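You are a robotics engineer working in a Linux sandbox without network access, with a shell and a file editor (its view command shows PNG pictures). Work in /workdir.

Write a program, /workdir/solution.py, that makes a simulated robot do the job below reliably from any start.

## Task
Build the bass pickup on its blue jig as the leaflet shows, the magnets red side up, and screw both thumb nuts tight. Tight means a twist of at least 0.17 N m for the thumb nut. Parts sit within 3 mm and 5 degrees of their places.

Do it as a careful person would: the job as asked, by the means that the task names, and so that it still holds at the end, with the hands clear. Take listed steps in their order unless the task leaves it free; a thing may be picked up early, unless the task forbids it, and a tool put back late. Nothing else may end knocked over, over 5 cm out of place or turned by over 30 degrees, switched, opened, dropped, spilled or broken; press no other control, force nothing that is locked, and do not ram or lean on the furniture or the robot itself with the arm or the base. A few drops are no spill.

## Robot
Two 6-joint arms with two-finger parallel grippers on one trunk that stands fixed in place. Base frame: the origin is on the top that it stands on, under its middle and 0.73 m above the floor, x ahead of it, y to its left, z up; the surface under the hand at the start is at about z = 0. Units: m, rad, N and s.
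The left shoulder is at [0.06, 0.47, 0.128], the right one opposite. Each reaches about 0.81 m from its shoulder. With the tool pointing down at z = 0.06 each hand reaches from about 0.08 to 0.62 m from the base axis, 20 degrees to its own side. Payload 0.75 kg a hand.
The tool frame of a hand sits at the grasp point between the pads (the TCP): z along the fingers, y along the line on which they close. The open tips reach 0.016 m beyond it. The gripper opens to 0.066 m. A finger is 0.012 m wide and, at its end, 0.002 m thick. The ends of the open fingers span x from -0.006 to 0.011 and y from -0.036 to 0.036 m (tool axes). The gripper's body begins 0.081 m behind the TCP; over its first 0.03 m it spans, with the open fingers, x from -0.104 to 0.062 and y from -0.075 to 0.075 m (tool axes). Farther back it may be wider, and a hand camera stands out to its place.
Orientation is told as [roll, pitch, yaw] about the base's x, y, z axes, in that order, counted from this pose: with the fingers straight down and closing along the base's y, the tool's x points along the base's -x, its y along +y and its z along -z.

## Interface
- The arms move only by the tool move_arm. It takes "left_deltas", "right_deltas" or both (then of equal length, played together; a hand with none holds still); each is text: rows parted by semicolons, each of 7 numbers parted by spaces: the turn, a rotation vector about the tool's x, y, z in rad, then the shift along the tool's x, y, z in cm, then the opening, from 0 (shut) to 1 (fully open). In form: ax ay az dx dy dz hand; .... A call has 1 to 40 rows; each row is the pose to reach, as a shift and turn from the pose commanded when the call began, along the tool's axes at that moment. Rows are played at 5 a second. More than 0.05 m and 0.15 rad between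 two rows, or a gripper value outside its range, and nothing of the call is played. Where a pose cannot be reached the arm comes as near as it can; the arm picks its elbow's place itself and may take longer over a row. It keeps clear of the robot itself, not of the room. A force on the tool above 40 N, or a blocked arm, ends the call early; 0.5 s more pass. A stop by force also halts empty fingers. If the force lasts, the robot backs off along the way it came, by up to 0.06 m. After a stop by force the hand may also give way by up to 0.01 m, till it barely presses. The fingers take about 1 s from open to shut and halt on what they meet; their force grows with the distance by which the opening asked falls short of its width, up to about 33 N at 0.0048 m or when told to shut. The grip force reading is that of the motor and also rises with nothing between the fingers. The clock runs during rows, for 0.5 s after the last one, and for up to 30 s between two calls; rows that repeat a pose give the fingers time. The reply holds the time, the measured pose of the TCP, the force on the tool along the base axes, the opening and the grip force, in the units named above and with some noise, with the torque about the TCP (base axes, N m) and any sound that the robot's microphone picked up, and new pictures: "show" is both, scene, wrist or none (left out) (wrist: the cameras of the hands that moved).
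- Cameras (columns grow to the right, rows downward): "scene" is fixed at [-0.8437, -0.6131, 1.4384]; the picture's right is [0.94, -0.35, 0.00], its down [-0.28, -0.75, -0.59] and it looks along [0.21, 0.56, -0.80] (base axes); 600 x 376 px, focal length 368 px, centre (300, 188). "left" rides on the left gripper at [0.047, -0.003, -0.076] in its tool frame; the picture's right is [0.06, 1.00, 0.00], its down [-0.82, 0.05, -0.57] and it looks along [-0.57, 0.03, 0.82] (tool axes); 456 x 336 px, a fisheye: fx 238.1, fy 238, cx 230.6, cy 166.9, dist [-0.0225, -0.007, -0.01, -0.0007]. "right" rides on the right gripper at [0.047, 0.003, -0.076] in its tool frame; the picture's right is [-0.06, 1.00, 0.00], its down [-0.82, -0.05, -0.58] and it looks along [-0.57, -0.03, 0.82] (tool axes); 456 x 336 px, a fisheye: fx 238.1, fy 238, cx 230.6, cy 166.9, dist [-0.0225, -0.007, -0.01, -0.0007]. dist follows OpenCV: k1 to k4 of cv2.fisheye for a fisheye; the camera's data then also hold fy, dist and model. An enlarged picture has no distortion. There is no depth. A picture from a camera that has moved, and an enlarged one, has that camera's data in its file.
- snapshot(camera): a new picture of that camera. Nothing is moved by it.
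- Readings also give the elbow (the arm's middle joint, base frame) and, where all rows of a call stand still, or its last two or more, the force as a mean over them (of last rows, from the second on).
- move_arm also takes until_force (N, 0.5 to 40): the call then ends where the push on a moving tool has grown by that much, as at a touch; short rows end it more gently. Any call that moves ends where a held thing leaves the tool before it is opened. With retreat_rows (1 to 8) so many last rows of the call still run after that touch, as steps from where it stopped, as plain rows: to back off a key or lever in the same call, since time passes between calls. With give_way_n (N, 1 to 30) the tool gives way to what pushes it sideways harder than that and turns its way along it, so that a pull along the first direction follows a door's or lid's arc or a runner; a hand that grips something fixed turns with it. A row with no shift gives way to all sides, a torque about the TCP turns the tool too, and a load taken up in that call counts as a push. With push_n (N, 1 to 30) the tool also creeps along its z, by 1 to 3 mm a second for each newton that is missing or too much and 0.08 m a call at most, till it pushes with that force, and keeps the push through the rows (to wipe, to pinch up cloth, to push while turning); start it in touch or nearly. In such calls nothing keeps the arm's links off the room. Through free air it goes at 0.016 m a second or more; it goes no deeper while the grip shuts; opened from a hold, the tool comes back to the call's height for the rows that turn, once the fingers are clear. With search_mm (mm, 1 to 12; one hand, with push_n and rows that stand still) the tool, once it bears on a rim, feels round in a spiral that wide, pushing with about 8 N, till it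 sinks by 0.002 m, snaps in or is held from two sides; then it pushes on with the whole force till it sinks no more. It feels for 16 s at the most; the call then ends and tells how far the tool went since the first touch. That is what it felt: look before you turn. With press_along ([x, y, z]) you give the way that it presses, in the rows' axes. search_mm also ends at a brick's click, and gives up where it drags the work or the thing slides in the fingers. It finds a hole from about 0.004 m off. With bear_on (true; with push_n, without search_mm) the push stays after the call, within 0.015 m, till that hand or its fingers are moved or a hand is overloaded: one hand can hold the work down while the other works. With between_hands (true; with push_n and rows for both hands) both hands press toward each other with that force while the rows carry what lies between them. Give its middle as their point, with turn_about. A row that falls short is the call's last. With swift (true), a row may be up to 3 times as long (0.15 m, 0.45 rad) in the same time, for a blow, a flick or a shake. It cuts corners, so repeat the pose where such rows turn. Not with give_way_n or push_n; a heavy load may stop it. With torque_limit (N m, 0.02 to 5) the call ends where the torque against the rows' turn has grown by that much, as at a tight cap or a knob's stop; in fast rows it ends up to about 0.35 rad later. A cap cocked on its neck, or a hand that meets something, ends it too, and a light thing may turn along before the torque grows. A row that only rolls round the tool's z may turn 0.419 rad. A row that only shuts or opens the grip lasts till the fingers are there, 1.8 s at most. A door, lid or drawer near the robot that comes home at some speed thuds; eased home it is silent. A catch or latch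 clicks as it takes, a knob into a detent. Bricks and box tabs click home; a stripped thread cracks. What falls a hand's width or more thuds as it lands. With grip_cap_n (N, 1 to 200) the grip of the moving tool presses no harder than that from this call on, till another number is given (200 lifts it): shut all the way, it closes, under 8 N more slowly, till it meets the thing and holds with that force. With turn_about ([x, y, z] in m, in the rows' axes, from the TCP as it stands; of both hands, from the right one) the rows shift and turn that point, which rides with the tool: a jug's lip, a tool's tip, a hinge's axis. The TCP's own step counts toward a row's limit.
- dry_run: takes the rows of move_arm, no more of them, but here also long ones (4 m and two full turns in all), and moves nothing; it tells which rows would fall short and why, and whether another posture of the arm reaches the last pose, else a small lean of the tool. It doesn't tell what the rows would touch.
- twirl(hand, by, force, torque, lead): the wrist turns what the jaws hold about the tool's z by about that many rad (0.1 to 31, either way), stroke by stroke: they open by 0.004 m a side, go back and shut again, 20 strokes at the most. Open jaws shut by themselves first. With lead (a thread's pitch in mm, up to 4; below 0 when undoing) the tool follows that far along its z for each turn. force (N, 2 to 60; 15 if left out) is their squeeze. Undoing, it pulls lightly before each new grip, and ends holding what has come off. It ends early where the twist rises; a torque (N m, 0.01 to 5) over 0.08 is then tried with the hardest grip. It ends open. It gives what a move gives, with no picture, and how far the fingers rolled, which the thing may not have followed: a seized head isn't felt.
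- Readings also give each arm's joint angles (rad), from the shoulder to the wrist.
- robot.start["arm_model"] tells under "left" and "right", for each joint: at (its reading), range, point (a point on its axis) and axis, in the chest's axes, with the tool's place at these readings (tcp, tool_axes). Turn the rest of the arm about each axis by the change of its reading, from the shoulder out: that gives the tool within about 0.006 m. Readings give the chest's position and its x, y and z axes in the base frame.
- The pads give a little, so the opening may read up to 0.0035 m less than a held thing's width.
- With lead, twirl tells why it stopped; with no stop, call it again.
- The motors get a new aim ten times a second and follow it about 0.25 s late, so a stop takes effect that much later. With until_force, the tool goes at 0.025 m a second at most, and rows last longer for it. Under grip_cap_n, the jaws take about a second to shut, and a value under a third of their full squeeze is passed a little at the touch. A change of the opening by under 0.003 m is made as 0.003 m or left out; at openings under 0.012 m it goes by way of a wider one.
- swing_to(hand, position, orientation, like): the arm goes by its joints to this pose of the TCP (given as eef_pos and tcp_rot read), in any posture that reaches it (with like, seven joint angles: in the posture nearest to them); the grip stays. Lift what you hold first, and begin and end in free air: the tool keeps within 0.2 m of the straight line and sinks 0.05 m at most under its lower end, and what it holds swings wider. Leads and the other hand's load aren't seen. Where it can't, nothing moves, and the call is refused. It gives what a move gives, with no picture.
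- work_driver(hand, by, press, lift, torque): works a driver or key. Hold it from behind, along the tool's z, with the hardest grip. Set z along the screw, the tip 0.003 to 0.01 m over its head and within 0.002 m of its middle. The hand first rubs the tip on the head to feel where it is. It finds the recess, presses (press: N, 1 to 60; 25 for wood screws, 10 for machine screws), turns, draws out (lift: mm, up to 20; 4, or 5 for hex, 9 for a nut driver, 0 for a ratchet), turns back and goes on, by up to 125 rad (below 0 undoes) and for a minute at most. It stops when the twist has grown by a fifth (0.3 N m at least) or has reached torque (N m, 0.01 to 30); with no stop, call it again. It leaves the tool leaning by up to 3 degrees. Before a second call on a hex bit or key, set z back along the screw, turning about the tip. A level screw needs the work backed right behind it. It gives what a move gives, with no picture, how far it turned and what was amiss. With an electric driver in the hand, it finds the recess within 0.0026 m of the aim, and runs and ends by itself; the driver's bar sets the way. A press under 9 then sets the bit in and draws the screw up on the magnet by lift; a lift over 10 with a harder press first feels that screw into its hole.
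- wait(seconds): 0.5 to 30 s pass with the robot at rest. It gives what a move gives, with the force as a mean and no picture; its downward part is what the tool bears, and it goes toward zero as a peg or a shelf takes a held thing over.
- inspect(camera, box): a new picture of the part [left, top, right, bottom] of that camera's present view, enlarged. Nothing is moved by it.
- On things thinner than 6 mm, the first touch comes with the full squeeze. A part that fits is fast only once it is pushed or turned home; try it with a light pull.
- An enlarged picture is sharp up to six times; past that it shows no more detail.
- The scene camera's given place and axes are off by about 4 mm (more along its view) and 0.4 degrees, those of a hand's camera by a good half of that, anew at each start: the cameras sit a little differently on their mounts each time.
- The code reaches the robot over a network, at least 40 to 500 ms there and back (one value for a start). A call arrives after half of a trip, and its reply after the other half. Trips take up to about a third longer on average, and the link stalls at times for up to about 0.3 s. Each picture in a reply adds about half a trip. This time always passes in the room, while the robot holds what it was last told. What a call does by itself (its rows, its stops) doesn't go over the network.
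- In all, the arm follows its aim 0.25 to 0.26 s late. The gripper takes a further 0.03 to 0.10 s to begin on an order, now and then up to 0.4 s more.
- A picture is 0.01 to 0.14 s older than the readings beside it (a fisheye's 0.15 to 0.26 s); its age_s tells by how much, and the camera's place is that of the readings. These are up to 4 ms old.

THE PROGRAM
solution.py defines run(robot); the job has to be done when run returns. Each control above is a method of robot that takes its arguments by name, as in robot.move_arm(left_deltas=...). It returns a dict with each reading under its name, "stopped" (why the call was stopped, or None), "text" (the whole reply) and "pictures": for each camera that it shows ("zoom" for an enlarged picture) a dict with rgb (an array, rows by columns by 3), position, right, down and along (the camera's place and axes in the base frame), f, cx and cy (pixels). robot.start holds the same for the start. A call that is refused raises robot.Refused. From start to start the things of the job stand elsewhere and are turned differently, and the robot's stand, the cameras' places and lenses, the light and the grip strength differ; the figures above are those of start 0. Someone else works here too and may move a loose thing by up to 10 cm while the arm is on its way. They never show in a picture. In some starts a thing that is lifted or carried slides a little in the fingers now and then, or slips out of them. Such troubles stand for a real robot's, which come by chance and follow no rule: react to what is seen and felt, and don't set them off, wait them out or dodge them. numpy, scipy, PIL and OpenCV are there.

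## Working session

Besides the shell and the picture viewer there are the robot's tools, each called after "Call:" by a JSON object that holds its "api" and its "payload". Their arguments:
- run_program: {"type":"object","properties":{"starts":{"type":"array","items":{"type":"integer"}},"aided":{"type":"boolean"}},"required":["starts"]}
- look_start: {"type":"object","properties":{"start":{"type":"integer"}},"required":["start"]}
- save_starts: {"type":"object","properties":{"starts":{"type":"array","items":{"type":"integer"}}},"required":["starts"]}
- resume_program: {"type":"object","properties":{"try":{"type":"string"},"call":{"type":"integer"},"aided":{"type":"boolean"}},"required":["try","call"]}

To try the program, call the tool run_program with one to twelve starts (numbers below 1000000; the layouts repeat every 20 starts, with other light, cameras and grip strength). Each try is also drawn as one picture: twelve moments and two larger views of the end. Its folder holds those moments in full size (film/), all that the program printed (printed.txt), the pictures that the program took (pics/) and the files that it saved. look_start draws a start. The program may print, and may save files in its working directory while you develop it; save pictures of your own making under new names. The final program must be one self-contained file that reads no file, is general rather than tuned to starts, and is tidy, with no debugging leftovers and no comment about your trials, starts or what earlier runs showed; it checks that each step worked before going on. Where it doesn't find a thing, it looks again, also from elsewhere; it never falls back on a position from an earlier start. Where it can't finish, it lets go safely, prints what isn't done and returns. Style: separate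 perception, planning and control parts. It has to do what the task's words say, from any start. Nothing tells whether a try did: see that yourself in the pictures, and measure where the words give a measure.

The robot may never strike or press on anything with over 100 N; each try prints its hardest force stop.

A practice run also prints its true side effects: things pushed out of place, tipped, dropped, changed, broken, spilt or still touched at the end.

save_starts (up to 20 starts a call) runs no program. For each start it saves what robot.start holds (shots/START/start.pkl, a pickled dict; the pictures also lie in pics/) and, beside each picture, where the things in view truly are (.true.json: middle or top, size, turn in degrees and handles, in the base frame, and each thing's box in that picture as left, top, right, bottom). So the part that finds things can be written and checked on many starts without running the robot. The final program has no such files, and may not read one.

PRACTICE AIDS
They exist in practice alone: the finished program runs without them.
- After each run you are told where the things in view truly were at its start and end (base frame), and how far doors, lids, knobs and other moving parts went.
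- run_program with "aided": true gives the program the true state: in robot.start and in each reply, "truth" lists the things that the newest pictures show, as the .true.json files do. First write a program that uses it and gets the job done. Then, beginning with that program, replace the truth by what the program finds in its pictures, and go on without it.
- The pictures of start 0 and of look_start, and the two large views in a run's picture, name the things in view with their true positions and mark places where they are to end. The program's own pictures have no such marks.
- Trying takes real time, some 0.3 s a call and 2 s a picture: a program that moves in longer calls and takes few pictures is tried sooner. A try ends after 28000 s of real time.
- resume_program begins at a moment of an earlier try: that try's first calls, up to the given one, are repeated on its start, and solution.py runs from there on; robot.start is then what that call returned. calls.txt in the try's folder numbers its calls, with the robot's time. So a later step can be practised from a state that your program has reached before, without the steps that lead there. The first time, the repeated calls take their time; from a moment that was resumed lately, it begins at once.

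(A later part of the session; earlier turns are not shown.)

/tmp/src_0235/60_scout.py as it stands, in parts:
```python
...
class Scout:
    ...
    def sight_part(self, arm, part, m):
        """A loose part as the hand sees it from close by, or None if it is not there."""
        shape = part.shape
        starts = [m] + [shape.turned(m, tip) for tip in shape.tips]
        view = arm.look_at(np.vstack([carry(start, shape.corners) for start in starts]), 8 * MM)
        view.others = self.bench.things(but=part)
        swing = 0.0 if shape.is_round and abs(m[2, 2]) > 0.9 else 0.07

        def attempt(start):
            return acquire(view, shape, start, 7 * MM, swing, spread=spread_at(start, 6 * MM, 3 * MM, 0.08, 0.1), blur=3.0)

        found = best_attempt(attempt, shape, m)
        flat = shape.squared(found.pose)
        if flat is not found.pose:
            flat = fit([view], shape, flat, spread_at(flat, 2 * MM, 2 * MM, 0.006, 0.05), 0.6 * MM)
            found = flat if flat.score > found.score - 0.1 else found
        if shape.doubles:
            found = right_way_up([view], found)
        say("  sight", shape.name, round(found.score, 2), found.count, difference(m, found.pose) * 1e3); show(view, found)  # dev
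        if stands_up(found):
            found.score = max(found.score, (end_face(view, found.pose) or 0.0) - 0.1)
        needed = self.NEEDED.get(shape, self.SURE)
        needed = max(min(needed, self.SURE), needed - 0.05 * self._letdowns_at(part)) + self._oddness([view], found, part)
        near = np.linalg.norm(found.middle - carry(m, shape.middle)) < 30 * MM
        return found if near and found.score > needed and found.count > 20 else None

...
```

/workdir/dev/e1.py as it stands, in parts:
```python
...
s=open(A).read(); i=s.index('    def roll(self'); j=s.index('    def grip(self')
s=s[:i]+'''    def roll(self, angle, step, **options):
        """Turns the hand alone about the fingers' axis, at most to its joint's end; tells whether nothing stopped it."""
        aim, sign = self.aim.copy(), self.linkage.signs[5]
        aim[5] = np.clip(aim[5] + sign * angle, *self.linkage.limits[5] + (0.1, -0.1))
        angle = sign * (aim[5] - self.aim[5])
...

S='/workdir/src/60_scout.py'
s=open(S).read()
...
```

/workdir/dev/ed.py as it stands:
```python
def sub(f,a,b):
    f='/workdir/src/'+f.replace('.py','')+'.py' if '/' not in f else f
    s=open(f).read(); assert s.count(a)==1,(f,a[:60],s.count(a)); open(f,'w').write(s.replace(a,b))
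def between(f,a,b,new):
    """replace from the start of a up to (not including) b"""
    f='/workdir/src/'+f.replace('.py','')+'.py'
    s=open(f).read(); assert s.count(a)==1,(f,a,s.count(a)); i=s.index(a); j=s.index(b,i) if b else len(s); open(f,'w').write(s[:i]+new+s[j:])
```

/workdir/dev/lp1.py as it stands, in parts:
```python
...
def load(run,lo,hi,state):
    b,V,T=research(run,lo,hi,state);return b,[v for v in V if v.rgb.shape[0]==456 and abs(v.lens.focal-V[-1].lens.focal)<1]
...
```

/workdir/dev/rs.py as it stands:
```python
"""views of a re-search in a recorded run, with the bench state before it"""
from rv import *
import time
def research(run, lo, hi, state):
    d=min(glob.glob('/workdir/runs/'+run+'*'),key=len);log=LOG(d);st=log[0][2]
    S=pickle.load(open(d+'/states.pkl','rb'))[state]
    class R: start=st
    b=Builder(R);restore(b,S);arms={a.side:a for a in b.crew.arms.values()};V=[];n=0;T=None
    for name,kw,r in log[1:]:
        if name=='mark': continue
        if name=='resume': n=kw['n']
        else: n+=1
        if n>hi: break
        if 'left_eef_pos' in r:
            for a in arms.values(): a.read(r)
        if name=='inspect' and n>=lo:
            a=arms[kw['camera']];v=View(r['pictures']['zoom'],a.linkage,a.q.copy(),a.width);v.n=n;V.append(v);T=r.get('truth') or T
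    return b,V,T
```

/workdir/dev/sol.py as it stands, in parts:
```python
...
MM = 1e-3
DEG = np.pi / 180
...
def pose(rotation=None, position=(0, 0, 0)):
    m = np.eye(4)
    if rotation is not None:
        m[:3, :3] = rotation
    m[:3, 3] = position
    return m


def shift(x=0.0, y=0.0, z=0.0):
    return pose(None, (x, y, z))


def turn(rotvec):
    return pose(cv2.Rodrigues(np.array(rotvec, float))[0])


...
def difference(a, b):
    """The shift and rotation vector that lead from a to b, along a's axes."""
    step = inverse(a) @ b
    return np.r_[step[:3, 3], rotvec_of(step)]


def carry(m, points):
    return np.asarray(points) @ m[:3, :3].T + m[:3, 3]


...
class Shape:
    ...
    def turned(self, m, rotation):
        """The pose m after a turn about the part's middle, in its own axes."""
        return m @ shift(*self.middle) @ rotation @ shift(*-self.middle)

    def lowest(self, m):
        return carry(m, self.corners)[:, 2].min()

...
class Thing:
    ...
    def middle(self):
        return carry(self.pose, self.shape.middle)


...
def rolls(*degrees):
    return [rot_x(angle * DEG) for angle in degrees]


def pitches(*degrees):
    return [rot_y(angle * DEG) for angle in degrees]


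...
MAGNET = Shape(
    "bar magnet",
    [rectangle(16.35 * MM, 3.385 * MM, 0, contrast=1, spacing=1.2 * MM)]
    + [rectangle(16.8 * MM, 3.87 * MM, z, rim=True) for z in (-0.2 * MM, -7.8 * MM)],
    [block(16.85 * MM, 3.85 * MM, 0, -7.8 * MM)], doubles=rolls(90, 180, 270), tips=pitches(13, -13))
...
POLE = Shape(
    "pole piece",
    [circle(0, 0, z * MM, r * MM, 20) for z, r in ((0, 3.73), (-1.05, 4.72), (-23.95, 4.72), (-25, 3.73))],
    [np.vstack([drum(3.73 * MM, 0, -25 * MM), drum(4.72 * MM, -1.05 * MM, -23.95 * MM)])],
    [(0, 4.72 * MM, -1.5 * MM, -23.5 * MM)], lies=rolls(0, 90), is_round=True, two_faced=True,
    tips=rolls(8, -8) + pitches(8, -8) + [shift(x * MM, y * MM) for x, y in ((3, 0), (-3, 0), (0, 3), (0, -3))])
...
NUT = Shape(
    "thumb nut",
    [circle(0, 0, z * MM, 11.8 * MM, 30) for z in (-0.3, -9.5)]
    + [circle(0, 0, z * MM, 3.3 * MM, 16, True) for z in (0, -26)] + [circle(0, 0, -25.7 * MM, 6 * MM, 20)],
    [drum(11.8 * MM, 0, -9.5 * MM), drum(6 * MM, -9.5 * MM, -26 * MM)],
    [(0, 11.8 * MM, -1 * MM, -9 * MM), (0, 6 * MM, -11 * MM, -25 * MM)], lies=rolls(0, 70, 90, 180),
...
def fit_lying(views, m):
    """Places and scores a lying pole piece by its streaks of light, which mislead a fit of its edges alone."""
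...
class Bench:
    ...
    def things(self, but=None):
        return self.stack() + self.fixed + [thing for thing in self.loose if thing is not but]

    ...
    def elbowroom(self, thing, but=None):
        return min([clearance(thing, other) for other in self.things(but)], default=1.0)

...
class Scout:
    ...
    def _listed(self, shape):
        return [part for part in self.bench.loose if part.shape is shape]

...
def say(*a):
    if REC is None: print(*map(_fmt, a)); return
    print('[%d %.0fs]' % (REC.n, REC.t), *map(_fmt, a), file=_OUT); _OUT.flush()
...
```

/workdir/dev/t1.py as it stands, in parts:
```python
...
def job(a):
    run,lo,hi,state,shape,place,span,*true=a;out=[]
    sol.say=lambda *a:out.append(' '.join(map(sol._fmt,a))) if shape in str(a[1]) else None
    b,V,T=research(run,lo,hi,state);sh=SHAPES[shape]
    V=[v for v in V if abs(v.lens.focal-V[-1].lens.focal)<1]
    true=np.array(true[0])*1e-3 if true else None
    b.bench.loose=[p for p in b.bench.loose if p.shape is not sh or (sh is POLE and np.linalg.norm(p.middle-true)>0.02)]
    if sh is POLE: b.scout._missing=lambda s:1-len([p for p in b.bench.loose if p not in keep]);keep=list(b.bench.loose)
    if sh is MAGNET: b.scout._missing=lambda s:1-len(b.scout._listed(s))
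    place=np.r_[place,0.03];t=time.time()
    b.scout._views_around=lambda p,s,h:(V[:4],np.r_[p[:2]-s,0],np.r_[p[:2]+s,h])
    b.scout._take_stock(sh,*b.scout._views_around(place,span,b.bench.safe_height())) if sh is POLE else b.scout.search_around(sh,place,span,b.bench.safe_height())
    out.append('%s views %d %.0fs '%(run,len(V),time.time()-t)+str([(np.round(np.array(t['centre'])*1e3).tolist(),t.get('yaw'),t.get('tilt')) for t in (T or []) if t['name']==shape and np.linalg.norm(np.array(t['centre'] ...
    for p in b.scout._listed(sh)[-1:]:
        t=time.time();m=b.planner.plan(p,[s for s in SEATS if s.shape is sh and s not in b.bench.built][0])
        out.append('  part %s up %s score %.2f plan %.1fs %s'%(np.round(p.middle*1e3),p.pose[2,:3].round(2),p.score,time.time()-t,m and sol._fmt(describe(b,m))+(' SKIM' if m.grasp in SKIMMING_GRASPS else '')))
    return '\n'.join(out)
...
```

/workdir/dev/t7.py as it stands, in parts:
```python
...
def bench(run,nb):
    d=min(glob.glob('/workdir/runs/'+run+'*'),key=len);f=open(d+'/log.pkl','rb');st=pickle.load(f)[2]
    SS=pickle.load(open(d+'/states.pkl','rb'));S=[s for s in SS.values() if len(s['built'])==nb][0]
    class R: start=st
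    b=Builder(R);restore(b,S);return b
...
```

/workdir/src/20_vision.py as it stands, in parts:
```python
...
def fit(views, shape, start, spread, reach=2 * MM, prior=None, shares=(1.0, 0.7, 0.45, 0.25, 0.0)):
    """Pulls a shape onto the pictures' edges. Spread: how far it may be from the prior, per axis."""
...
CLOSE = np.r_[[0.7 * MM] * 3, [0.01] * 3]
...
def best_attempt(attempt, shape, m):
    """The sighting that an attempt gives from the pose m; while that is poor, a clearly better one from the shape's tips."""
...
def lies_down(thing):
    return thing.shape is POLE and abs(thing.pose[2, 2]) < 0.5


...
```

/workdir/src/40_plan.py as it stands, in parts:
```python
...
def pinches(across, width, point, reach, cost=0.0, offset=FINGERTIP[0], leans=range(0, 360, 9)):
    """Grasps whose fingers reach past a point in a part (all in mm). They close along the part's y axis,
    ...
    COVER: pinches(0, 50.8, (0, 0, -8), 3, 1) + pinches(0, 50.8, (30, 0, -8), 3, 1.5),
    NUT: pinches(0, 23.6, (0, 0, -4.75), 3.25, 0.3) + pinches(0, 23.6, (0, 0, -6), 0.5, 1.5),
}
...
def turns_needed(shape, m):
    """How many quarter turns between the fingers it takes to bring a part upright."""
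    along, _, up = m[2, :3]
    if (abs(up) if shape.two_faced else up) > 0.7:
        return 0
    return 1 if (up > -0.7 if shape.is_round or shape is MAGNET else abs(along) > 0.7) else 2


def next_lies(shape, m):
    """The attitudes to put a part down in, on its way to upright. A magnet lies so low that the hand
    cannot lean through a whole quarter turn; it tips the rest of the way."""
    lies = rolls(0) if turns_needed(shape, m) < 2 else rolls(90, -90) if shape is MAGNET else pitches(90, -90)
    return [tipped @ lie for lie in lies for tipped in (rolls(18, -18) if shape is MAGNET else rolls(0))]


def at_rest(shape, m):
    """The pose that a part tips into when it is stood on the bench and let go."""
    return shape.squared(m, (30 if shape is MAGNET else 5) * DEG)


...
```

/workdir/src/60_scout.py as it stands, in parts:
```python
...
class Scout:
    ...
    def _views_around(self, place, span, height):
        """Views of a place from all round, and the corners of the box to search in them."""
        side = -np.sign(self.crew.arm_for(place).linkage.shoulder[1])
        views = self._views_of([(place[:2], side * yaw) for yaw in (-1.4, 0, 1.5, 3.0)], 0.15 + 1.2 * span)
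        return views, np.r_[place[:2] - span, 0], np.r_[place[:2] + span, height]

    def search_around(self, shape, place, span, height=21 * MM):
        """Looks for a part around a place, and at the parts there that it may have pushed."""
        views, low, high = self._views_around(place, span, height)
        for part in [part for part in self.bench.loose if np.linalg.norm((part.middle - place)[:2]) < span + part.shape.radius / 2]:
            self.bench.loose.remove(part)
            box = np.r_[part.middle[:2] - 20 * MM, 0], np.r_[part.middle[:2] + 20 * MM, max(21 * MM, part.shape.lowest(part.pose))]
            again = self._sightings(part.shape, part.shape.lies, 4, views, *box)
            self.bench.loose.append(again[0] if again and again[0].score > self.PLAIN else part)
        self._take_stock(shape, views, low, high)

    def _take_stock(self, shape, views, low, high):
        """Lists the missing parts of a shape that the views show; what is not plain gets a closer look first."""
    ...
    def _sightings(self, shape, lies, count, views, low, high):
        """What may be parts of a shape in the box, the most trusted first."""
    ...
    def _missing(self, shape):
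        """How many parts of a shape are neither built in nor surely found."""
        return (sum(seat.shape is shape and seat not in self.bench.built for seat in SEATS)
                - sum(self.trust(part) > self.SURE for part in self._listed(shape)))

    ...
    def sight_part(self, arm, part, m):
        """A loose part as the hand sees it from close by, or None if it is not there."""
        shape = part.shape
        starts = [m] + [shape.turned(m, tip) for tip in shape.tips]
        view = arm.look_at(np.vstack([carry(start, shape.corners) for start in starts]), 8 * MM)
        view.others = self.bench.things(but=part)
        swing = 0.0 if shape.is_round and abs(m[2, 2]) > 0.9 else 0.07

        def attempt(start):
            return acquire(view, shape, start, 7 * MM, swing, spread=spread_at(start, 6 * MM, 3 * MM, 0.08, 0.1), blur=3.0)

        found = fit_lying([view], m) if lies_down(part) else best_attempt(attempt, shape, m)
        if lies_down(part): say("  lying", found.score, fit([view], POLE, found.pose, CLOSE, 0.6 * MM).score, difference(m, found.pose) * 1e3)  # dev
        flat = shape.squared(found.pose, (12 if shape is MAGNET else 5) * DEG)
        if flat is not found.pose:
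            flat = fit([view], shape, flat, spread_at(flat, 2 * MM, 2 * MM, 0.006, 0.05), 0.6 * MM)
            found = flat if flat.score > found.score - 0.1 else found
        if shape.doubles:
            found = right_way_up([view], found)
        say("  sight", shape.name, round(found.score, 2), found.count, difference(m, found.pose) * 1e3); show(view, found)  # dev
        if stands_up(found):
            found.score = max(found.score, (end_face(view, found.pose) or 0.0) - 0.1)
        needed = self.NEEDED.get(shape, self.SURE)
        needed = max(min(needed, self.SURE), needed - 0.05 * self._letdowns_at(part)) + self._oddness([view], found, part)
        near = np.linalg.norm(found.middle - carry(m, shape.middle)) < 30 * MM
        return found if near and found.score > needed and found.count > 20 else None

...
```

```bash
cd /workdir; python3 - <<'E'
import sys;sys.path.insert(0,'dev')
from ed import sub
f='src/40_plan.py'
sub(f,'''    """The attitudes to put a part down in, on its way to upright. A magnet lies so low that the hand
    cannot lean through a whole quarter turn; it tips the rest of the way."""
    lies = rolls(0) if turns_needed(shape, m) < 2 else rolls(90, -90) if shape is MAGNET else pitches(90, -90)
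    return [tipped @ lie for lie in lies for tipped in (rolls(18, -18) if shape is MAGNET else rolls(0))]
''','''    """The attitudes to put a part down in, on its way to upright. Over a low part the hand cannot lean
    through a whole quarter turn; such a part tips the rest of the way."""
    if turns_needed(shape, m) < 2:
        return rolls(18, -18) if shape is MAGNET else rolls(0)
    return rolls(108, -108) if shape in (MAGNET, NUT) else pitches(90, -90)
''')
sub(f,'(30 if shape is MAGNET else 5) * DEG','{MAGNET: 30, NUT: 19}.get(shape, 5) * DEG')
sub(f,'''    NUT: pinches(0, 23.6, (0, 0, -4.75), 3.25, 0.3) + pinches(0, 23.6, (0, 0, -6), 0.5, 1.5),''','''    NUT: pinches(0, 23.6, (0, 0, -4.75), 3.25, 0.3) + pinches(0, 23.6, (0, 0, -6), 0.5, 1.5),''')
E
sed -i 's/return rolls(108, -108) if shape in (MAGNET, NUT) else pitches(90, -90)/return {MAGNET: rolls(108, -108), NUT: pitches(108, -108)}.get(shape, pitches(90, -90))/' src/40_plan.py
python3 build.py; cd dev; timeout 100 python3 t7.py 'thumb nut' 14;  timeout 100 python3 t7.py 'bar magnet' 10
```

```text
023_start31 16 thumb nut at [260.  50.  22.] room 5: spot0[6](0s) seat[0](0s)
025_start55 16 thumb nut at [253.  56.  22.] room 3: spot0[4](1s) seat[0](0s)
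023_start23 15 thumb nut at [264. -54.  22.] room 5: spot0[6](0s) seat[0](0s)
025_start55 16 thumb nut at [230.  49.  25.] room 18: spot1[5](0s) spot0[5](0s) seat[0](0s)
023_start23 15 thumb nut at [192.  32.  25.] room 30: spot1[5](1s) spot0[5](0s) seat[0](0s)
025_start55 15 thumb nut at [178. 130.  25.] room 50: spot1[5](0s) spot0[5](0s) seat[0](0s)
023_start31 16 thumb nut at [250.  -3.  25.] room 15: spot1[5](0s) spot0[5](0s) seat[0](0s)
023_start31 15 thumb nut at [163.   9.  21.] room 46: spot1[1](3s) spot0[4](0s) seat[0](0s)
023_start33 16 thumb nut at [245. -37.  25.] room 17: spot1[5](2s) spot0[5](0s) seat[0](0s)
023_start23 15 thumb nut at [224. -15.  25.] room 16: spot1[5](1s) spot0[5](0s) seat[0](0s)
025_start55 16 thumb nut at [201.  23.  22.] room 24: spot0[5](0s) seat[0](0s)
025_start55 16 thumb nut at [242. -16.  25.] room 17: spot1[5](0s) spot0[5](0s) seat[0](0s)
025_start55 15 thumb nut at [185. 153.  25.] room 58: spot1[5](0s) spot0[5](0s) seat[0](0s)
023_start31 16 thumb nut at [151.  58.  10.] room 59: spot0[7](0s) seat[0](0s)
023_start31 3 bar magnet at [361. 163.  16.] room 19: seat[0](0s)
025_start55 3 bar magnet at [374. 133.  16.] room 11: spot1[0](4s) spot0[4](0s) seat[0](0s)
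023_start23 2 bar magnet at [381.  74.  16.] room 2: spot1[0](7s) spot0[4](0s) seat[0](0s)
025_start55 3 bar magnet at [243.  63.  16.] room 7: spot1[1](3s) spot0[3](0s) seat[0](0s)
023_start23 2 bar magnet at [415.  91.  16.] room 21: spot1[0](11s) spot0[3](0s) seat[0](0s)
025_start55 2 bar magnet at [362. 242.  16.] room 7: spot0[6](0s) seat[0](0s)
023_start31 3 bar magnet at [412.  50.  16.] room 21: spot2[0](10s) spot1[3](1s) spot0[4](0s) seat[0](0s)
023_start31 2 bar magnet at [318. 186.  16.] room 36: spot1[0](10s) spot0[3](0s) seat[0](0s)
023_start33 3 bar magnet at [380. 140.  16.] room 6: spot1[2](1s) spot0[5](0s) seat[0](0s)
023_start23 2 bar magnet at [395. 178.  16.] room 2: spot0[3](0s) seat[0](0s)
```

```bash
cd /workdir; cat src/25_search.py; grep -n "def sheen" -B3 -A60 src/20_vision.py; for r in 025_start55 025_start42 025_start54; do grep -h "MOVE pole" -A3 runs/$r/dev.txt | grep -E "MOVE.* 1[5-9]\.[0-9]\] |MOVE.* [4-7]\.[0-9]\] " -A3 | grep -E "MOVE|sight" | cut -c1-200; echo; done
```

```text
class Relief:
    """The views' edges, gathered on a stack of level grids. What stands in a grid's plane
    falls on the same cells from every view, so a part's edges can be looked up there."""

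    WAYS = 8        # edge directions told apart
    UNIT = 500      # what one view counts in the whole-number sums

    def __init__(self, views, tone, low, high, cell, supports):
        self.low, self.cell = np.array(low, float), cell
        self.steps = np.array([cell, cell, 2 * cell])
        nx, ny, nz = np.ceil((high - self.low) / self.steps).astype(int) + 1
        total = np.zeros((nz, nx, ny, 3), np.int16)
        for view in views:
            self._gather(view, tone, total, supports)
        angles = 2 * np.pi * np.arange(self.WAYS) / self.WAYS
        self.layers = np.zeros((self.WAYS, nz, nx, ny), np.int8)
        for k, sums in enumerate(total):
            mean = sums[..., :2] / (sums[..., 2:] + np.float32(0.7 * self.UNIT))
            for way, angle in enumerate(angles):
                self.layers[way, k] = mean @ np.float32([np.cos(angle), -np.sin(angle)]) * 60

    def _gather(self, view, tone, total, supports):
        """Lays the view flat on the middle grid, and from there onto the others."""
        middle = self.low[2] + self.steps[2] * len(total) / 2
        origin = view.eye[:2] - 0.3
        lay_flat = partial(view.laid_flat, corner=(*origin, middle), step=self.cell / 2, size=int(1.2 / self.cell))
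        tones, open_ground = view.tones(tone), lay_flat(view.uncovered(but=supports))
        grain = grain_of(lay_flat(tones.image), tones.faint) * open_ground[..., None]
        flat = (self.UNIT * np.dstack([2 * cv2.GaussianBlur(grain, (0, 0), 1.5), open_ground])).astype(np.int16)
        for k, layer in enumerate(total):
            scale = (view.eye[2] - middle) / (view.eye[2] - self.low[2] - k * self.steps[2])
            x0, y0 = (view.eye[:2] + scale * (self.low[:2] - view.eye[:2]) - origin) / (self.cell / 2)
            warp = np.array([[2 * scale, 0, y0], [0, 2 * scale, x0]])
            layer += cv2.warpAffine(flat, warp, layer.shape[1::-1], flags=cv2.INTER_LINEAR | cv2.WARP_INVERSE_MAP)

    def _stencil(self, shape, m):
        """Cells and directions of the edges that show from above; no one direction may outweigh the rest."""
        edges = [shape.outline(carry(inverse(m), UP))]
        if shape.is_round and abs(m[2, 2]) > 0.9:
            edges += [circle(x, 0, z, radius, 12) for x, radius, top, bottom in shape.flanks
                      for z in np.arange(bottom, top - 2 * MM, 5 * MM)]
        edges = np.vstack(edges)
        along = edges[:, 3:6] @ m[:3, :3].T
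        ways = np.round(np.arctan2(along[:, 1], along[:, 0]) * self.WAYS / np.pi) % self.WAYS
        stencil = np.c_[np.round(carry(m, edges[:, :3]) / self.steps), ways][np.abs(along[:, 2]) < 0.7].astype(int)
        stencil = stencil[np.unique(stencil // (2, 2, 1, 2), axis=0, return_index=True)[1]]
        groups = [stencil[stencil[:, 3] == way] for way in range(self.WAYS)]
        most = max(6, len(stencil) // 6)
        return np.vstack([group[::1 + len(group) // most] for group in groups])

    def match(self, shape, attitudes, rise):
        """Places for the shape, best first, with its lowest point up to rise above the lowest grid."""
        pad = int(shape.radius / self.cell) + 2
        depth, nx, ny = self.layers[0].shape
        best, which = np.zeros((nx - 2 * pad, ny - 2 * pad), np.float32), np.zeros((2, nx - 2 * pad, ny - 2 * pad), int)
        poses = [raised(m, -shape.lowest(m)) for m in (attitude @ shift(*-shape.middle) for attitude in attitudes)]
        for index, m in enumerate(poses):
            stencil = self._stencil(shape, m)
            levels = min(int(rise / self.steps[2]) + 1, depth - stencil[:, 2].max())
            merit = np.zeros((levels, *best.shape), np.int16)
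            for i, j, k, way in stencil:
                merit += self.layers[way][k:k + levels, pad + i:nx - pad + i, pad + j:ny - pad + j]
            top = merit.max(axis=0) / np.float32(len(stencil) + 10)
            better = top > best
            best[better], which[0, better], which[1, better] = top[better], index, merit[:, better].argmax(axis=0)
        peaks = np.argwhere((best == cv2.dilate(best, np.ones((7, 7)))) & (best > 0))
        peaks = peaks[np.argsort(-best[tuple(peaks.T)])[:400]]
        return [shift(*self.low + self.steps * (i + pad, j + pad, which[1, i, j])) @ poses[which[0, i, j]] for i, j in peaks]


def attitudes_of(shape, lies, cell):
    """Each way of lying, turned about the upright in steps of about a cell at the shape's ends."""
    count = int(np.pi * shape.radius / (1.6 * cell))
    attitudes = []
    for lie in lies:
        if shape.is_round and abs(lie[2, 2]) > 0.99:
            attitudes.append(lie)
        else:
            halves = 2 if shape is NUT else 1
            attitudes += [rot_z(np.pi * k / count) @ lie for k in range(halves * count)]
    return attitudes


def examine(views, shape, start):
    """Fits a shape to all views that show it; each view is then scored with some slack of its own."""
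    views = [view for view in views if len(view.edges_of(shape, start)) > 15]
    if views and lies_down(Thing(shape, start)):
        return fit_lying(views, start)
    found = fit(views, shape, fit(views, shape, start, ROUGH, 2.5 * MM).pose, ROUGH, 1.2 * MM)
    if shape is MAGNET:
        found = right_way_up(views, found)
    apart = [fit([view], shape, found.pose, SLACK, 1.8 * MM, shares=(1.0, 0.5, 0.0)) for view in views]
    count = sum(sighting.count for sighting in apart)
    score = sum(sighting.score * sighting.count for sighting in apart) / (count + 20)
    if stands_up(found):
        faces = [face for face in map(end_face, views, [sighting.pose for sighting in apart]) if face is not None]
        score = sum(faces) / (len(faces) + 0.3)
    if shape is MAGNET:
        score += 0.15 * np.clip(max(redness(views, found.pose), -3 * tint(views, found)[0]) - 1, -1, 1)
    return Sighting(shape, found.pose, score, count, found.covariance)


def search(views, shape, low, high, count, lies=None, admits=None, supports=()):
    """Sightings, best first, of a shape whose middle is over the box and whose foot is in it.

    admits: tells whether a thing could be at its pose at all; supports: known things that it may lie on.
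    """
    cell = float(np.clip(shape.radius / 20, 1.25 * MM, 2.5 * MM))
    lies = shape.lies if lies is None else lies
    tallest = max(np.ptp(carry(lie, shape.corners)[:, 2]) for lie in lies)
    border = np.array([1, 1, 0]) * (shape.radius + 3 * cell)
    relief = Relief(views, shape.tone, low - border, high + border + UP * tallest, cell, supports)
    starts = (Thing(shape, m) for m in relief.match(shape, attitudes_of(shape, lies, cell), high[2] - low[2]))
    attempt, rank = partial(examine, views, shape), partial(sorted, key=lambda found: -found.score)
    sightings = rank(attempt(start.pose) for start in itertools.islice(filter(admits, starts), count))
    return rank([max(found, best_attempt(attempt, shape, found.pose), key=Sighting.merit) for found in sightings[:3]] + sightings[3:])


def free_spots(views, jig):
    """Spots on the board near the jig where the views show no edges."""
    cell = 2 * MM
    x, y = np.meshgrid(np.arange(-0.25, 0.25, cell), np.arange(-0.15, 0.16, cell))
    points = carry(level(jig), np.dstack([x, y, np.full_like(x, BOARD_TOP - jig[2, 3])]))
    edgy, seen = np.zeros((2, *x.shape))
    for view in views:
        pixels, tones = view.pixels(points), view.tones("colour")
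        inside = sample(view.uncovered(), pixels)[..., 0] == 1
        edgy += inside * (np.linalg.norm(grain_of(sample(tones.image, pixels), 2 * tones.faint), axis=2) > 0.5)
        seen += inside
    room = cell * cv2.distanceTransform(np.pad((seen > 1) & (edgy < 0.6 * seen), 1).astype(np.uint8), cv2.DIST_L2, 5)[1:-1, 1:-1]
    return list(points[::10, ::10][room[::10, ::10] > 22 * MM][:, :2])
311-    return thing.shape is POLE and abs(thing.pose[2, 2]) < 0.5
312-
313-
314:def sheen(view, poses):
315-    """For each pose of a lying pole piece, how plainly streaks of light run along it and end with it; nan where hidden."""
316-    middles, axes = poses[:, :3, :3] @ POLE.middle + poses[:, :3, 3], poses[:, :3, 2]
317-    along, aside = np.meshgrid(np.array([-17, -15, -10.5, -7, -2.5, 2.5, 7, 10.5, 15, 17]) * MM, np.linspace(-4.5, 4.5, 10) * MM)
318-    across = unit(np.cross(axes, middles - view.eye))
319-    pixels = view.pixels(middles[:, None] + along.reshape(-1, 1) * axes[:, None] + aside.reshape(-1, 1) * across[:, None])
320-    x, y = unit(pixels[:, 9] - pixels[:, 0]).T
321-    streaks = (sample(view.tones(POLE.tone).bold_grain, pixels) @ np.c_[y * y - x * x, -2 * x * y][..., None]).reshape(-1, *along.shape)
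322-    body = streaks[..., 2:8].mean(axis=2)
323-    beyond = np.maximum(np.maximum(streaks[..., :2].mean(axis=2), streaks[..., 8:].mean(axis=2)), 0)
324-    return np.where(view.sees(middles), (body - beyond).mean(axis=1), np.nan)
325-
326-
327-def fit_lying(views, m):
328-    """Places and scores a lying pole piece by its streaks of light, which mislead a fit of its edges alone."""
329-    def mean(poses):
330-        values = np.array([sheen(view, poses) for view in views])
331-        return np.nansum(values, axis=0) / (np.isfinite(values).sum(axis=0) + 0.2)
332-
333-    for step in (4 * MM, 2.5 * MM, 1.2 * MM):
334-        poses = np.array([shift(*step * np.array(way[:3])) @ POLE.turned(m, turn(25 * step * way[3] * m[2, :3]))
335-                          for way in itertools.product((0, -1, 1), (0, -1, 1), (0, -1, 1)[:1 + 2 * (len(views) > 1)], (0, -1, 1))])
336-        values = mean(poses)
337-        m = poses[np.argmax(values)]
338-    return replace(fit(views, POLE, m, CLOSE, 0.6 * MM), score=values.max() + 0.25)
339-
340-
341-def right_way_up(views, found):
342-    """Of a sighting and its doubles, the one that the views bear out best."""
343-    shape = found.shape
344-    starts = [found.pose] + [shape.turned(found.pose, double) for double in shape.doubles]
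345-    if shape is MAGNET:
346-        return fit(views, shape, max(starts, key=partial(redness, views)), CLOSE, 0.6 * MM)
347-    return max((fit(views, shape, m, CLOSE, 0.5 * MM) for m in starts), key=Sighting.support)
[382 717s] MOVE pole piece 9 [251.6 -95.5 16.6] (right SPOT cost 1.17 lean 0.01 0.01 open 23.50 drop 0.00 [226.9 56.5 30.8])
[384 730s]   sight pole piece 0.71 89 [-0.8 -0.1 1.5 -5.8 0.9 -0.0]
[403 762s] MOVE pole piece 9 [224.9 47.6 16.6] (left seat cost 6.56 lean 36.00 54.00 open 23.50 drop 8.60 [300.3 59.6 67.0])
[408 774s]   sight pole piece 0.84 87 [0.4 1.3 1.5 -1.8 -1.5 0.1]

[569 1280s] MOVE pole piece 12 [390.1 -8.4 16.6] (right SPOT cost 1.72 lean 0.00 0.00 open 23.50 drop 0.00 [212.5 -64.9 30.8])
[572 1306s]   sight pole piece 0.77 88 [-0.9 0.0 -0.5 2.6 -0.6 0.0]
[594 1347s] MOVE pole piece 12 [213.1 -78.2 16.6] (right seat cost 6.52 lean 36.00 54.00 open 23.50 drop 8.60 [336.9 -2.3 72.7])
[598 1357s]   sight pole piece 0.83 88 [0.4 -0.7 -0.1 1.3 0.5 -0.0]

[595 1308s] MOVE pole piece 13 [372.8 0.8 16.6] (right seat cost 9.12 lean 36.00 54.00 open 14.50 drop 8.80 [296.7 51.7 67.0])
[599 1327s]   sight pole piece 0.71 82 [0.4 0.7 -0.2 1.4 -0.7 0.0]
[717 1688s] MOVE pole piece 13 [338.4 -17.9 16.7] (left SPOT cost 4.33 lean 15.00 0.13 open 14.50 drop 0.00 [226.4 89.4 30.9])
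[722 1703s]   sight pole piece 0.78 89 [-1.7 2.0 -0.9 -4.4 2.3 0.0]
[738 1735s] MOVE pole piece 13 [225.4 102.5 16.6] (left seat cost 6.53 lean 36.00 54.00 open 23.50 drop 8.70 [312.7 68.2 72.7])
[742 1745s]   sight pole piece 0.86 89 [0.0 0.6 -0.3 3.1 1.5 -0.3]
```

```bash
cd /workdir/dev; cat rv.py; cat > t8.py <<'E'
from rs import *
rng=np.random.default_rng(0)
for run,calls in (('025_start55',((384,382),(408,403))),('025_start42',((572,569),(598,594))),('025_start54',((599,595),(722,717),(742,738)))):
    d='/workdir/runs/'+run;SH={s['n']:s for s in pickle.load(open(d+'/extra.pkl','rb'))[1]}
    for n,stn in calls:
        b,V,T=research(run,n,n,stn);v=V[-1];m0=SH[n]['found'][0][1];p=min(b.scout._listed(POLE),key=lambda p:np.linalg.norm(p.middle-carry(m0,POLE.middle)))
        v.others=b.bench.things(but=p);o=[]
        for k in range(5):
            m=p.pose if k==0 else shift(*rng.normal(0,.002,2))@POLE.turned(m0,turn(rng.normal(0,.06)*m0[2,:3]))
            f=fit_lying([v],m);o.append('%.2f %d %s %.0fdeg'%(f.score,f.count,np.round((f.middle-carry(m0,POLE.middle))*1e3,1),np.arccos(min(1,abs(f.pose[:3,2]@m0[:3,2])))/DEG))
        print(run,n,' | '.join(o))
E
python3 t8.py
```

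```text
"""Rebuild views of a recorded run: V=views(run) -> {call: View}"""
from off import *
import os
def views(run):
    d=min(glob.glob('/workdir/runs/'+run+'*'),key=len)
    log=LOG(d);st=log[0][2]
    class R: start=st
    arms={s:Arm(R,s) for s in('left','right')};V={};n=0
    shown={s['n']:s for s in pickle.load(open(d+'/extra.pkl','rb'))[1]}
    for name,kw,r in log[1:]:
        if name=='mark': continue
        if name=='resume': n=kw['n']
        else: n+=1
        if 'left_eef_pos' in r:
            for a in arms.values(): a.read(r)
        if name in('inspect','snapshot') and n in shown:
            a=arms[kw['camera']];pic=list(r['pictures'].values())[0];s=shown[n]
            a.linkage.errors=s['errors']
            v=View(pic,a.linkage,a.q.copy(),a.width);v.side=a.side;v.truth=r.get('truth');v.n=n
            v.others=[Thing(SHAPES[k],m) for k,m in s['others']];v.found=[(SHAPES[k],m) for k,m in s['found']];V[n]=v
    return V
025_start55 384 0.46 89 [0.1 0.2 0.7] 0deg | 0.46 88 [ 1.7 -0.3 -0. ] 0deg | 0.43 88 [ 1.6 -0.1 -0. ] 6deg | 0.45 89 [ 2.3  0.4 -0. ] 0deg | 0.45 89 [ 1.3  1.5 -0.1] 0deg
025_start55 408 0.39 87 [-4.3 -5.8  0.5] 2deg | 0.40 87 [-0.8 -4.3  0. ] 0deg | 0.40 87 [-0.3 -3.8 -0.3] 3deg | 0.41 87 [-0.4 -4.4 -0.1] 3deg | 0.39 87 [-2.4 -4.2  0.1] 3deg
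025_start42 572 0.39 88 [0.1 0.1 0.9] 2deg | 0.39 88 [ 1.8 -1.2 -0. ] 1deg | 0.39 88 [ 0.9 -2.1 -0. ] 1deg | 0.38 89 [ 2.1 -0.4  0. ] 9deg | 0.39 88 [ 1.2 -2.2 -0. ] 1deg
025_start42 598 0.49 88 [0.6 1.3 0.4] 2deg | 0.49 88 [ 0.3  1.1 -0.1] 0deg | 0.49 89 [1.3 2.8 0. ] 1deg | 0.47 88 [2.9 2.8 0. ] 1deg | 0.48 89 [0.6 1.3 0.1] 3degTraceback (most recent call last):
  File "/workdir/dev/t8.py", line 6, in <module>
    b,V,T=research(run,n,n,stn);v=V[-1];m0=SH[n]['found'][0][1];p=min(b.scout._listed(POLE),key=lambda p:np.linalg.norm(p.middle-carry(m0,POLE.middle)))
          ~~~~~~~~^^^^^^^^^^^^^
  File "/workdir/dev/rs.py", line 6, in research
    S=pickle.load(open(d+'/states.pkl','rb'))[state]
      ~~~~~~~~~~~~~~~~~~~~~~~~~~~~~~~~~~~~~~~^^^^^^^
KeyError: 595
```

```bash
cd /workdir; python3 - <<'E'
import sys;sys.path.insert(0,'dev')
from ed import sub
f='src/60_scout.py'
sub(f,'''        found = fit_lying([view], m) if lies_down(part) else best_attempt(attempt, shape, m)
        if lies_down(part): say("  lying", found.score, fit([view], POLE, found.pose, CLOSE, 0.6 * MM).score, difference(m, found.pose) * 1e3)  # dev
''','''        found = best_attempt(attempt, shape, m)
''')
E
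python3 build.py; grep -H "MOVE pole" -A3 runs/*/dev.txt | grep -E "MOVE.* [3-7]\.[0-9]\] \(" -A3 | cut -c1-220; tail -3 runs/023_start21/dev.txt; sed -n 1,200p src/20_vision.py
```

```text
[477 958s] === STATE 3 real 1770
[477 958s] FAILURE the bar magnet did not go in
[479 966s] real 1777 s, cpu 156 s, 319 MB


# ======================================================================================
# Perception
# ======================================================================================

def camera_pose(picture):
    axes = np.array([picture["right"], picture["down"], picture["along"]]).T
    return pose(Rotation.from_matrix(axes).as_matrix(), picture["position"])


class Lens:
    """Maps points in a camera's frame to pixels: a pinhole, or a fisheye if dist is given."""

    def __init__(self, picture):
        self.focal = picture["f"]
        self.centre = np.array([picture["cx"], picture["cy"]]) - 0.5
        self.dist = picture.get("dist")
        self.size = np.array(picture["rgb"].shape[1::-1])

    def pixels(self, points):
        if self.dist is None:
            return points[..., :2] / np.maximum(points[..., 2:], 1e-3) * self.focal + self.centre
        radius = np.hypot(points[..., 0], points[..., 1]) + 1e-12
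        angle = np.arctan2(radius, points[..., 2])
        bent = angle * np.polyval(np.r_[self.dist[::-1], 1.0], angle ** 2)
        return points[..., :2] * (self.focal * bent / radius)[..., None] + self.centre

    def holds(self, pixels, border=2):
        return ((pixels >= border) & (pixels <= self.size - 1 - border)).all(axis=-1)


def sample(image, pixels):
    grid = pixels.astype(np.float32)
    values = cv2.remap(image, grid[..., 0], grid[..., 1], cv2.INTER_LINEAR, borderMode=cv2.BORDER_REPLICATE)
    return values.reshape(*pixels.shape[:-1], -1)


def grain_of(image, faint):
    """Each pixel's edge direction as (cos 2a, sin 2a), weighted by how clear the edge is."""
    gx, gy = (np.atleast_3d(cv2.Sobel(image, cv2.CV_32F, *d, scale=1 / 8)) for d in ((1, 0), (0, 1)))
    doubled = np.dstack([(gx * gx - gy * gy).sum(axis=2), 2 * (gx * gy).sum(axis=2)])
    return doubled / ((gx * gx + gy * gy).sum(axis=2, keepdims=True) + (2 * faint) ** 2)


class Tones:
    """A picture prepared for finding edges: in all its colours, or by blueness alone."""

    def __init__(self, rgb, tone):
        image = cv2.GaussianBlur(16 * np.sqrt(rgb.astype(np.float32) + 6), (0, 0), 0.7)
        if tone == "blue":
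            image = 200 * (image[..., 2:] - image[..., :1]) / image.mean(axis=2, keepdims=True)
        self.image = image
        self.faint = max(1.2, 1.1 * np.median(np.linalg.norm(image[:, 2:] - image[:, :-2], axis=2)))

    @cached_property
    def grain(self):
        return grain_of(self.image, self.faint)

    @cached_property
    def bold_grain(self):
        return cv2.GaussianBlur(grain_of(self.image, 2.5 * self.faint), (0, 0), 1.0)


class View:
    """A hand camera's picture, with the posture and finger opening it was taken at."""

    def __init__(self, picture, linkage, q, width):
        self.rgb = picture["rgb"]
        self.lens = Lens(picture)
        self.linkage, self.q, self.width = linkage, q, width
        self.tones = lru_cache(partial(Tones, self.rgb))
        self.others = []
        self.locate()

    def locate(self):
        """Places the view by the present calibration."""
        self.tool = self.linkage.true_tool(self.q)
        self.camera = self.tool @ self.linkage.true_mount()
        self.from_base = inverse(self.camera)
        self.eye = self.camera[:3, 3]

    def pixels(self, points):
        return self.lens.pixels(carry(self.from_base, points))

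    def _screens(self):
        return self.others + [Thing(fingers(self.width), self.tool)]

    def sees(self, points, past=None):
        """Which points are in the picture and not behind a finger or another known thing."""
        seen = self.lens.holds(self.pixels(points))
        if not seen.any():
            return seen
        rays = unit(points - self.eye)
        for thing in self._screens():
            middle = thing.middle - self.eye
            if thing.shape is not past and (rays @ middle).max() ** 2 > middle @ middle - thing.shape.radius ** 2:
                for planes in thing.shape.solids:
                    seen &= ~blocked(points, self.eye, moved_planes(thing.pose, planes), 0.4 * MM)
        return seen

    def uncovered(self, but=()):
        """A mask that is 1 away from the picture's border, the fingers and the known things."""
        mask = np.ones(self.rgb.shape[:2], np.uint8)
        for thing in self._screens():
            for lump in thing.shape.lumps:
                points = carry(self.from_base @ thing.pose, lump)
                if thing not in but and points[:, 2].min() > 0.002:
                    cv2.fillConvexPoly(mask, cv2.convexHull(self.lens.pixels(points).round().astype(np.int32)), 0)
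        return cv2.erode(mask, np.ones((9, 9)), borderType=cv2.BORDER_CONSTANT, borderValue=0)

    def laid_flat(self, image, corner, step, size):
        """An image of this enlarged view as it falls on a level square grid, whose rows follow x."""
        grid = np.c_[(0, step, 0, 0), (step, 0, 0, 0), (*corner, 1)]
        lens = np.c_[np.eye(3, 2) * self.lens.focal, (*self.lens.centre, 1)]
        return cv2.warpPerspective(image, lens @ self.from_base[:3] @ grid, (size, size), flags=cv2.INTER_LINEAR | cv2.WARP_INVERSE_MAP)

    def edges_of(self, shape, m):
        edges = shape.outline(carry(inverse(m), self.eye))
        return edges[self.sees(carry(m, edges[:, :3]), shape if shape.name == "fingers" else None)]

    def trace(self, edges, m):
        """Pixels of the edge samples, and the unit normals that point to their right."""
        at = self.pixels(carry(m, edges[:, :3]))
        along = unit(self.pixels(carry(m, edges[:, :3] + 1e-4 * edges[:, 3:6])) - at)
        return at, np.c_[-along[:, 1], along[:, 0]]

    def snap(self, shape, edges, m, reach):
        """Looks across each edge sample for the picture's edge: pixel, normal, clearness."""
        tones = self.tones(shape.tone)
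        at, normal = self.trace(edges, m)
        along = np.c_[normal[:, 1], -normal[:, 0]]
        offsets = np.arange(-np.ceil(reach) - 1, np.ceil(reach) + 1.1, 0.5)
        lines = at[:, None] + normal[:, None] * offsets[:, None]
        profile = sum(sample(tones.image, lines + k * along[:, None]) for k in (-1, 0, 1)) / 3
        change = (profile[:, 2:] - profile[:, :-2]) / tones.faint
        strength = np.linalg.norm(change, axis=2) * (edges[:, 6:7] * change.sum(axis=2) <= 0)
        before, here, after = strength[:, :-2], strength[:, 1:-1], strength[:, 2:]
        offsets = offsets[2:-2]
        peaks = here * ((here >= after) & (here > before))
        merit = peaks / (peaks + 4) * np.exp(-0.5 * (offsets / (0.7 * reach)) ** 2)
        best = (np.arange(len(edges)), np.argmax(merit, axis=1))
        bend = np.minimum(before[best] - 2 * here[best] + after[best], -1e-6)
        offset = offsets[best[1]] + np.clip(0.25 * (before[best] - after[best]) / bend, -0.25, 0.25)
        return at + normal * offset[:, None], normal, peaks[best]

    def hits(self, shape, edges, m):
        """How well the picture bears out each edge sample, from 0 to 1."""
        at, normal, clearness = self.snap(shape, edges, m, 2.0)
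        miss = ((self.trace(edges, m)[0] - at) * normal).sum(axis=1)
        return np.clip(clearness - 1, 0, 1) * np.exp(-0.5 * (miss / 0.9) ** 2)

    def scale_at(self, point):
        """Pixels per metre at this point."""
        return self.lens.focal / max(0.02, carry(self.from_base, point)[2])


@dataclass(eq=False)
class Sighting(Thing):
    """A thing as fitted to so many edge samples."""
    count: int = 0
    covariance: np.ndarray = None

    def support(self):
        return (self.score - 0.3) * self.count

    def merit(self):
        return self.score * self.count / (self.count + 20)


def fit(views, shape, start, spread, reach=2 * MM, prior=None, shares=(1.0, 0.7, 0.45, 0.25, 0.0)):
    """Pulls a shape onto the pictures' edges. Spread: how far it may be from the prior, per axis."""
    prior = start if prior is None else prior
    spread = np.maximum(spread, 1e-6)
    m = start
    for share in shares:
        found = []
        for view in views:
            edges = view.edges_of(shape, m)
            if len(edges):
                span = np.clip(share * reach * view.scale_at(m[:3, 3]), 2.0, 40.0)
                found.append((view, edges, span, *view.snap(shape, edges, m, span)))
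        if not found:
            return Sighting(shape, m, 0.0, 0, np.diag(spread ** 2))

        def misses(trial):
            return np.concatenate([((view.pixels(carry(trial, edges[:, :3])) - at) * normal).sum(axis=1)
                                   for view, edges, _, at, normal, _ in found])

        clear = np.concatenate([clearness for *_, clearness in found])
        trust = np.clip((clear - 1) / 3, 0, 1)
        softness = np.concatenate([np.full(len(edges), max(0.45, span / 5)) for _, edges, span, *_ in found])
        miss = misses(m)
        slopes = np.array([(misses(m @ nudge(1e-5 * e)) - miss) / 1e-5 for e in np.eye(6)]).T
        away = difference(prior, m)
        step = np.zeros(6)
        for widen in (2.5, 1.5, 1.0, 1.0):
            weights = trust / (1 + ((miss + slopes @ step) / (widen * softness)) ** 2) ** 2 / (3 * softness) ** 2
            covariance = np.linalg.inv(slopes.T @ (weights[:, None] * slopes) + np.diag(spread ** -2.0))
            step = -covariance @ (slopes.T @ (weights * miss) + away / spread ** 2)
```

```bash
cd /workdir; for f in runs/0{16,17,18,19,20,21,22,23}_*/dev.txt; do awk -v f=$f '/MOVE/{m=$4" "$5" "$6;n++} /LOST/{print f, "move",n, m, $1,$2,$4}' $f; done | sed 's/runs\///;s/\/dev.txt//'; for f in runs/0{22,23}_*/dev.txt; do echo $f $(grep STATE $f | tail -1) $(tail -1 $f); done | sed 's/runs\///;s/\/dev.txt//'
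```

```text
018_start5 move 1 thumb nut 0 [500 1024s] 0.00
022_start1 move 6 bar magnet 3 [316 687s] 0.00
022_start17 move 1 baseplate 0 [227.9 [101 231s] 0.00
022_start3 move 4 bar magnet 3 [168 336s] 0.00
022_start7 move 24 thumb nut 16 [703 1354s] 0.00
022_start8 move 2 spacer frame 1 [129 285s] 0.00
022_start8 move 3 spacer frame 1 [147 323s] 1.40
023_start24 move 1 baseplate 0 [233.3 [280 690s] 0.00
023_start29 move 1 baseplate 0 [233.2 [263 640s] 9.10
023_start29 move 8 pole piece 6 [441 953s] 0.00
022_start0 [661 1285s] === STATE 16 real 2095 [764 1475s] real 2700 s, cpu 83 s, 270 MB
022_start1 [326 711s] === STATE 3 real 1092 [328 720s] real 1099 s, cpu 111 s, 321 MB
022_start10 [655 1192s] === STATE 17 real 2681 [656 1197s] real 2687 s, cpu 81 s, 271 MB
022_start13 [541 1059s] === STATE 12 real 1629 [543 1069s] real 1649 s, cpu 94 s, 415 MB
022_start16 [290 561s] === STATE 5 real 896 [293 568s] real 902 s, cpu 71 s, 271 MB
022_start17 [463 917s] === STATE 12 real 1432 [465 927s] real 1440 s, cpu 91 s, 404 MB
022_start2 [631 1199s] === STATE 16 real 2147 [682 1301s] real 2702 s, cpu 88 s, 271 MB
022_start3 [456 837s] === STATE 4 real 1254 [458 852s] real 1265 s, cpu 105 s, 272 MB
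022_start4 [374 769s] === STATE 4 real 1444 [376 775s] real 1450 s, cpu 103 s, 271 MB
022_start6 [474 887s] === STATE 13 real 1396 [476 895s] real 1403 s, cpu 90 s, 412 MB
022_start7 [711 1369s] === STATE 16 real 2642 [712 1375s] real 2712 s, cpu 82 s, 272 MB
022_start8 [563 1125s] === STATE 5 real 1836 [565 1139s] real 1844 s, cpu 99 s, 270 MB
023_start21 [477 958s] === STATE 3 real 1770 [479 966s] real 1777 s, cpu 156 s, 319 MB
023_start23 [764 1432s] === STATE 17 real 3521 [787 1466s] real 3601 s, cpu 118 s, 272 MB
023_start24 [543 1215s] === STATE 0 real 1962 [545 1226s] real 1969 s, cpu 177 s, 271 MB
023_start26 [998 2172s] === STATE 2 real 4696 [999 2175s] real 4699 s, cpu 121 s, 270 MB
023_start28 [821 1999s] === STATE 2 real 4340 [898 2186s] real 4823 s, cpu 147 s, 270 MB
023_start29 [1137 2531s] === STATE 13 real 4630 [1139 2541s] real 4639 s, cpu 348 s, 352 MB
023_start31 [857 1710s] === STATE 17 real 4428 [893 1767s] real 4537 s, cpu 120 s, 271 MB
023_start32 [846 1647s] === STATE 17 real 4062 [889 1705s] real 4183 s, cpu 136 s, 271 MB
023_start33 [778 1472s] === STATE 17 real 4032 [812 1521s] real 4138 s, cpu 120 s, 271 MB
023_start36 [800 1423s] === STATE 17 real 3626 [826 1459s] real 3706 s, cpu 120 s, 275 MB
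023_start37 [917 1836s] === STATE 17 real 4659 [954 1892s] real 4802 s, cpu 126 s, 270 MB
023_start38 [814 1434s] === STATE 17 real 3934 [841 1472s] real 4021 s, cpu 119 s, 316 MB
```

```bash
cd /workdir; python3 - <<'E'
import sys;sys.path.insert(0,'dev')
from ed import sub
f='src/60_scout.py'
sub(f,'''        views, low, high = self._views_around(place, span, height)
        for part in [part for part in self.bench.loose if np.linalg.norm((part.middle - place)[:2]) < span + part.shape.radius / 2]:
            self.bench.loose.remove(part)
            box = np.r_[part.middle[:2] - 20 * MM, 0], np.r_[part.middle[:2] + 20 * MM, max(21 * MM, part.shape.lowest(part.pose))]
            again = self._sightings(part.shape, part.shape.lies, 4, views, *box)
            self.bench.loose.append(again[0] if again and again[0].score > self.PLAIN else part)
        self._take_stock(shape, views, low, high)
''','''        bench, (views, low, high) = self.bench, self._views_around(place, span, height)
        near = [part for part in bench.loose if np.linalg.norm((part.middle - place)[:2]) < span + part.shape.radius / 2]
        unseen = [part for part in near if not self._follow(part, views) and part.shape is not shape]
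        say("  unseen", [(part.shape.name, part.middle * 1e3) for part in unseen])  # dev
        self._take_stock(shape, views, low, high)
        if unseen and self._missing(shape) > 0:     # the part may have taken their place
            bench.loose = [part for part in bench.loose if part not in unseen]
            self._take_stock(shape, views, low, high)
            ousted = [part for part in unseen if bench.elbowroom(part) < -2.5 * MM]
            bench.loose += [part for part in unseen if part not in ousted]
            for part in ousted:
                self._take_stock(part.shape, views, low, high)

    def _follow(self, part, views):
        """Lists a part anew where the views show it; tells whether they do."""
        self.bench.loose.remove(part)
        box = np.r_[part.middle[:2] - 20 * MM, 0], np.r_[part.middle[:2] + 20 * MM, max(21 * MM, part.shape.lowest(part.pose))]
        again = [found for found in self._sightings(part.shape, part.shape.lies, 4, views, *box) if found.score > self.PLAIN]
        self.bench.loose.append(again[0] if again else part)
        return bool(again)
''')
E
python3 build.py; cd dev; sed -i 's/if shape in str(a\[1\]) else None/if shape in str(a[1]) or "unseen" in a[0] else None/' t1.py; time python3 t1.py 1 0
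```

```text
  unseen ((thumb nut [237.7 110.5 25.0]))
 stock baseplate 4 ()
 stock baseplate 4 ((0.85 248 139 21))
025_start48 views 4 12s [([247.0, 142.0, 22.0], -87.0, 165)]
  part [248. 139.  21.] up [0.02 0.26 0.97] score 0.85 plan 0.0s (left seat cost 6.71 lean 15.06 0.00 open 64.00 drop 0.00 [318.8 27.5 56.8]) SKIM
  unseen ()
 stock baseplate 4 ((0.89 254 199 20) (0.38 315 205 38) (0.33 366 209 27) (0.29 315 242 27))
025_start59 views 4 8s [([254.0, 197.0, 21.0], -88.0, 16)]
  part [254. 199.  20.] up [0.01 0.28 0.96] score 0.89 plan 0.1s (left seat cost 11.04 lean 16.20 0.00 open 64.00 drop 0.00 [320.8 82.8 56.8]) SKIM
real	0m13.200s
user	0m21.459s
sys	0m0.344s
```

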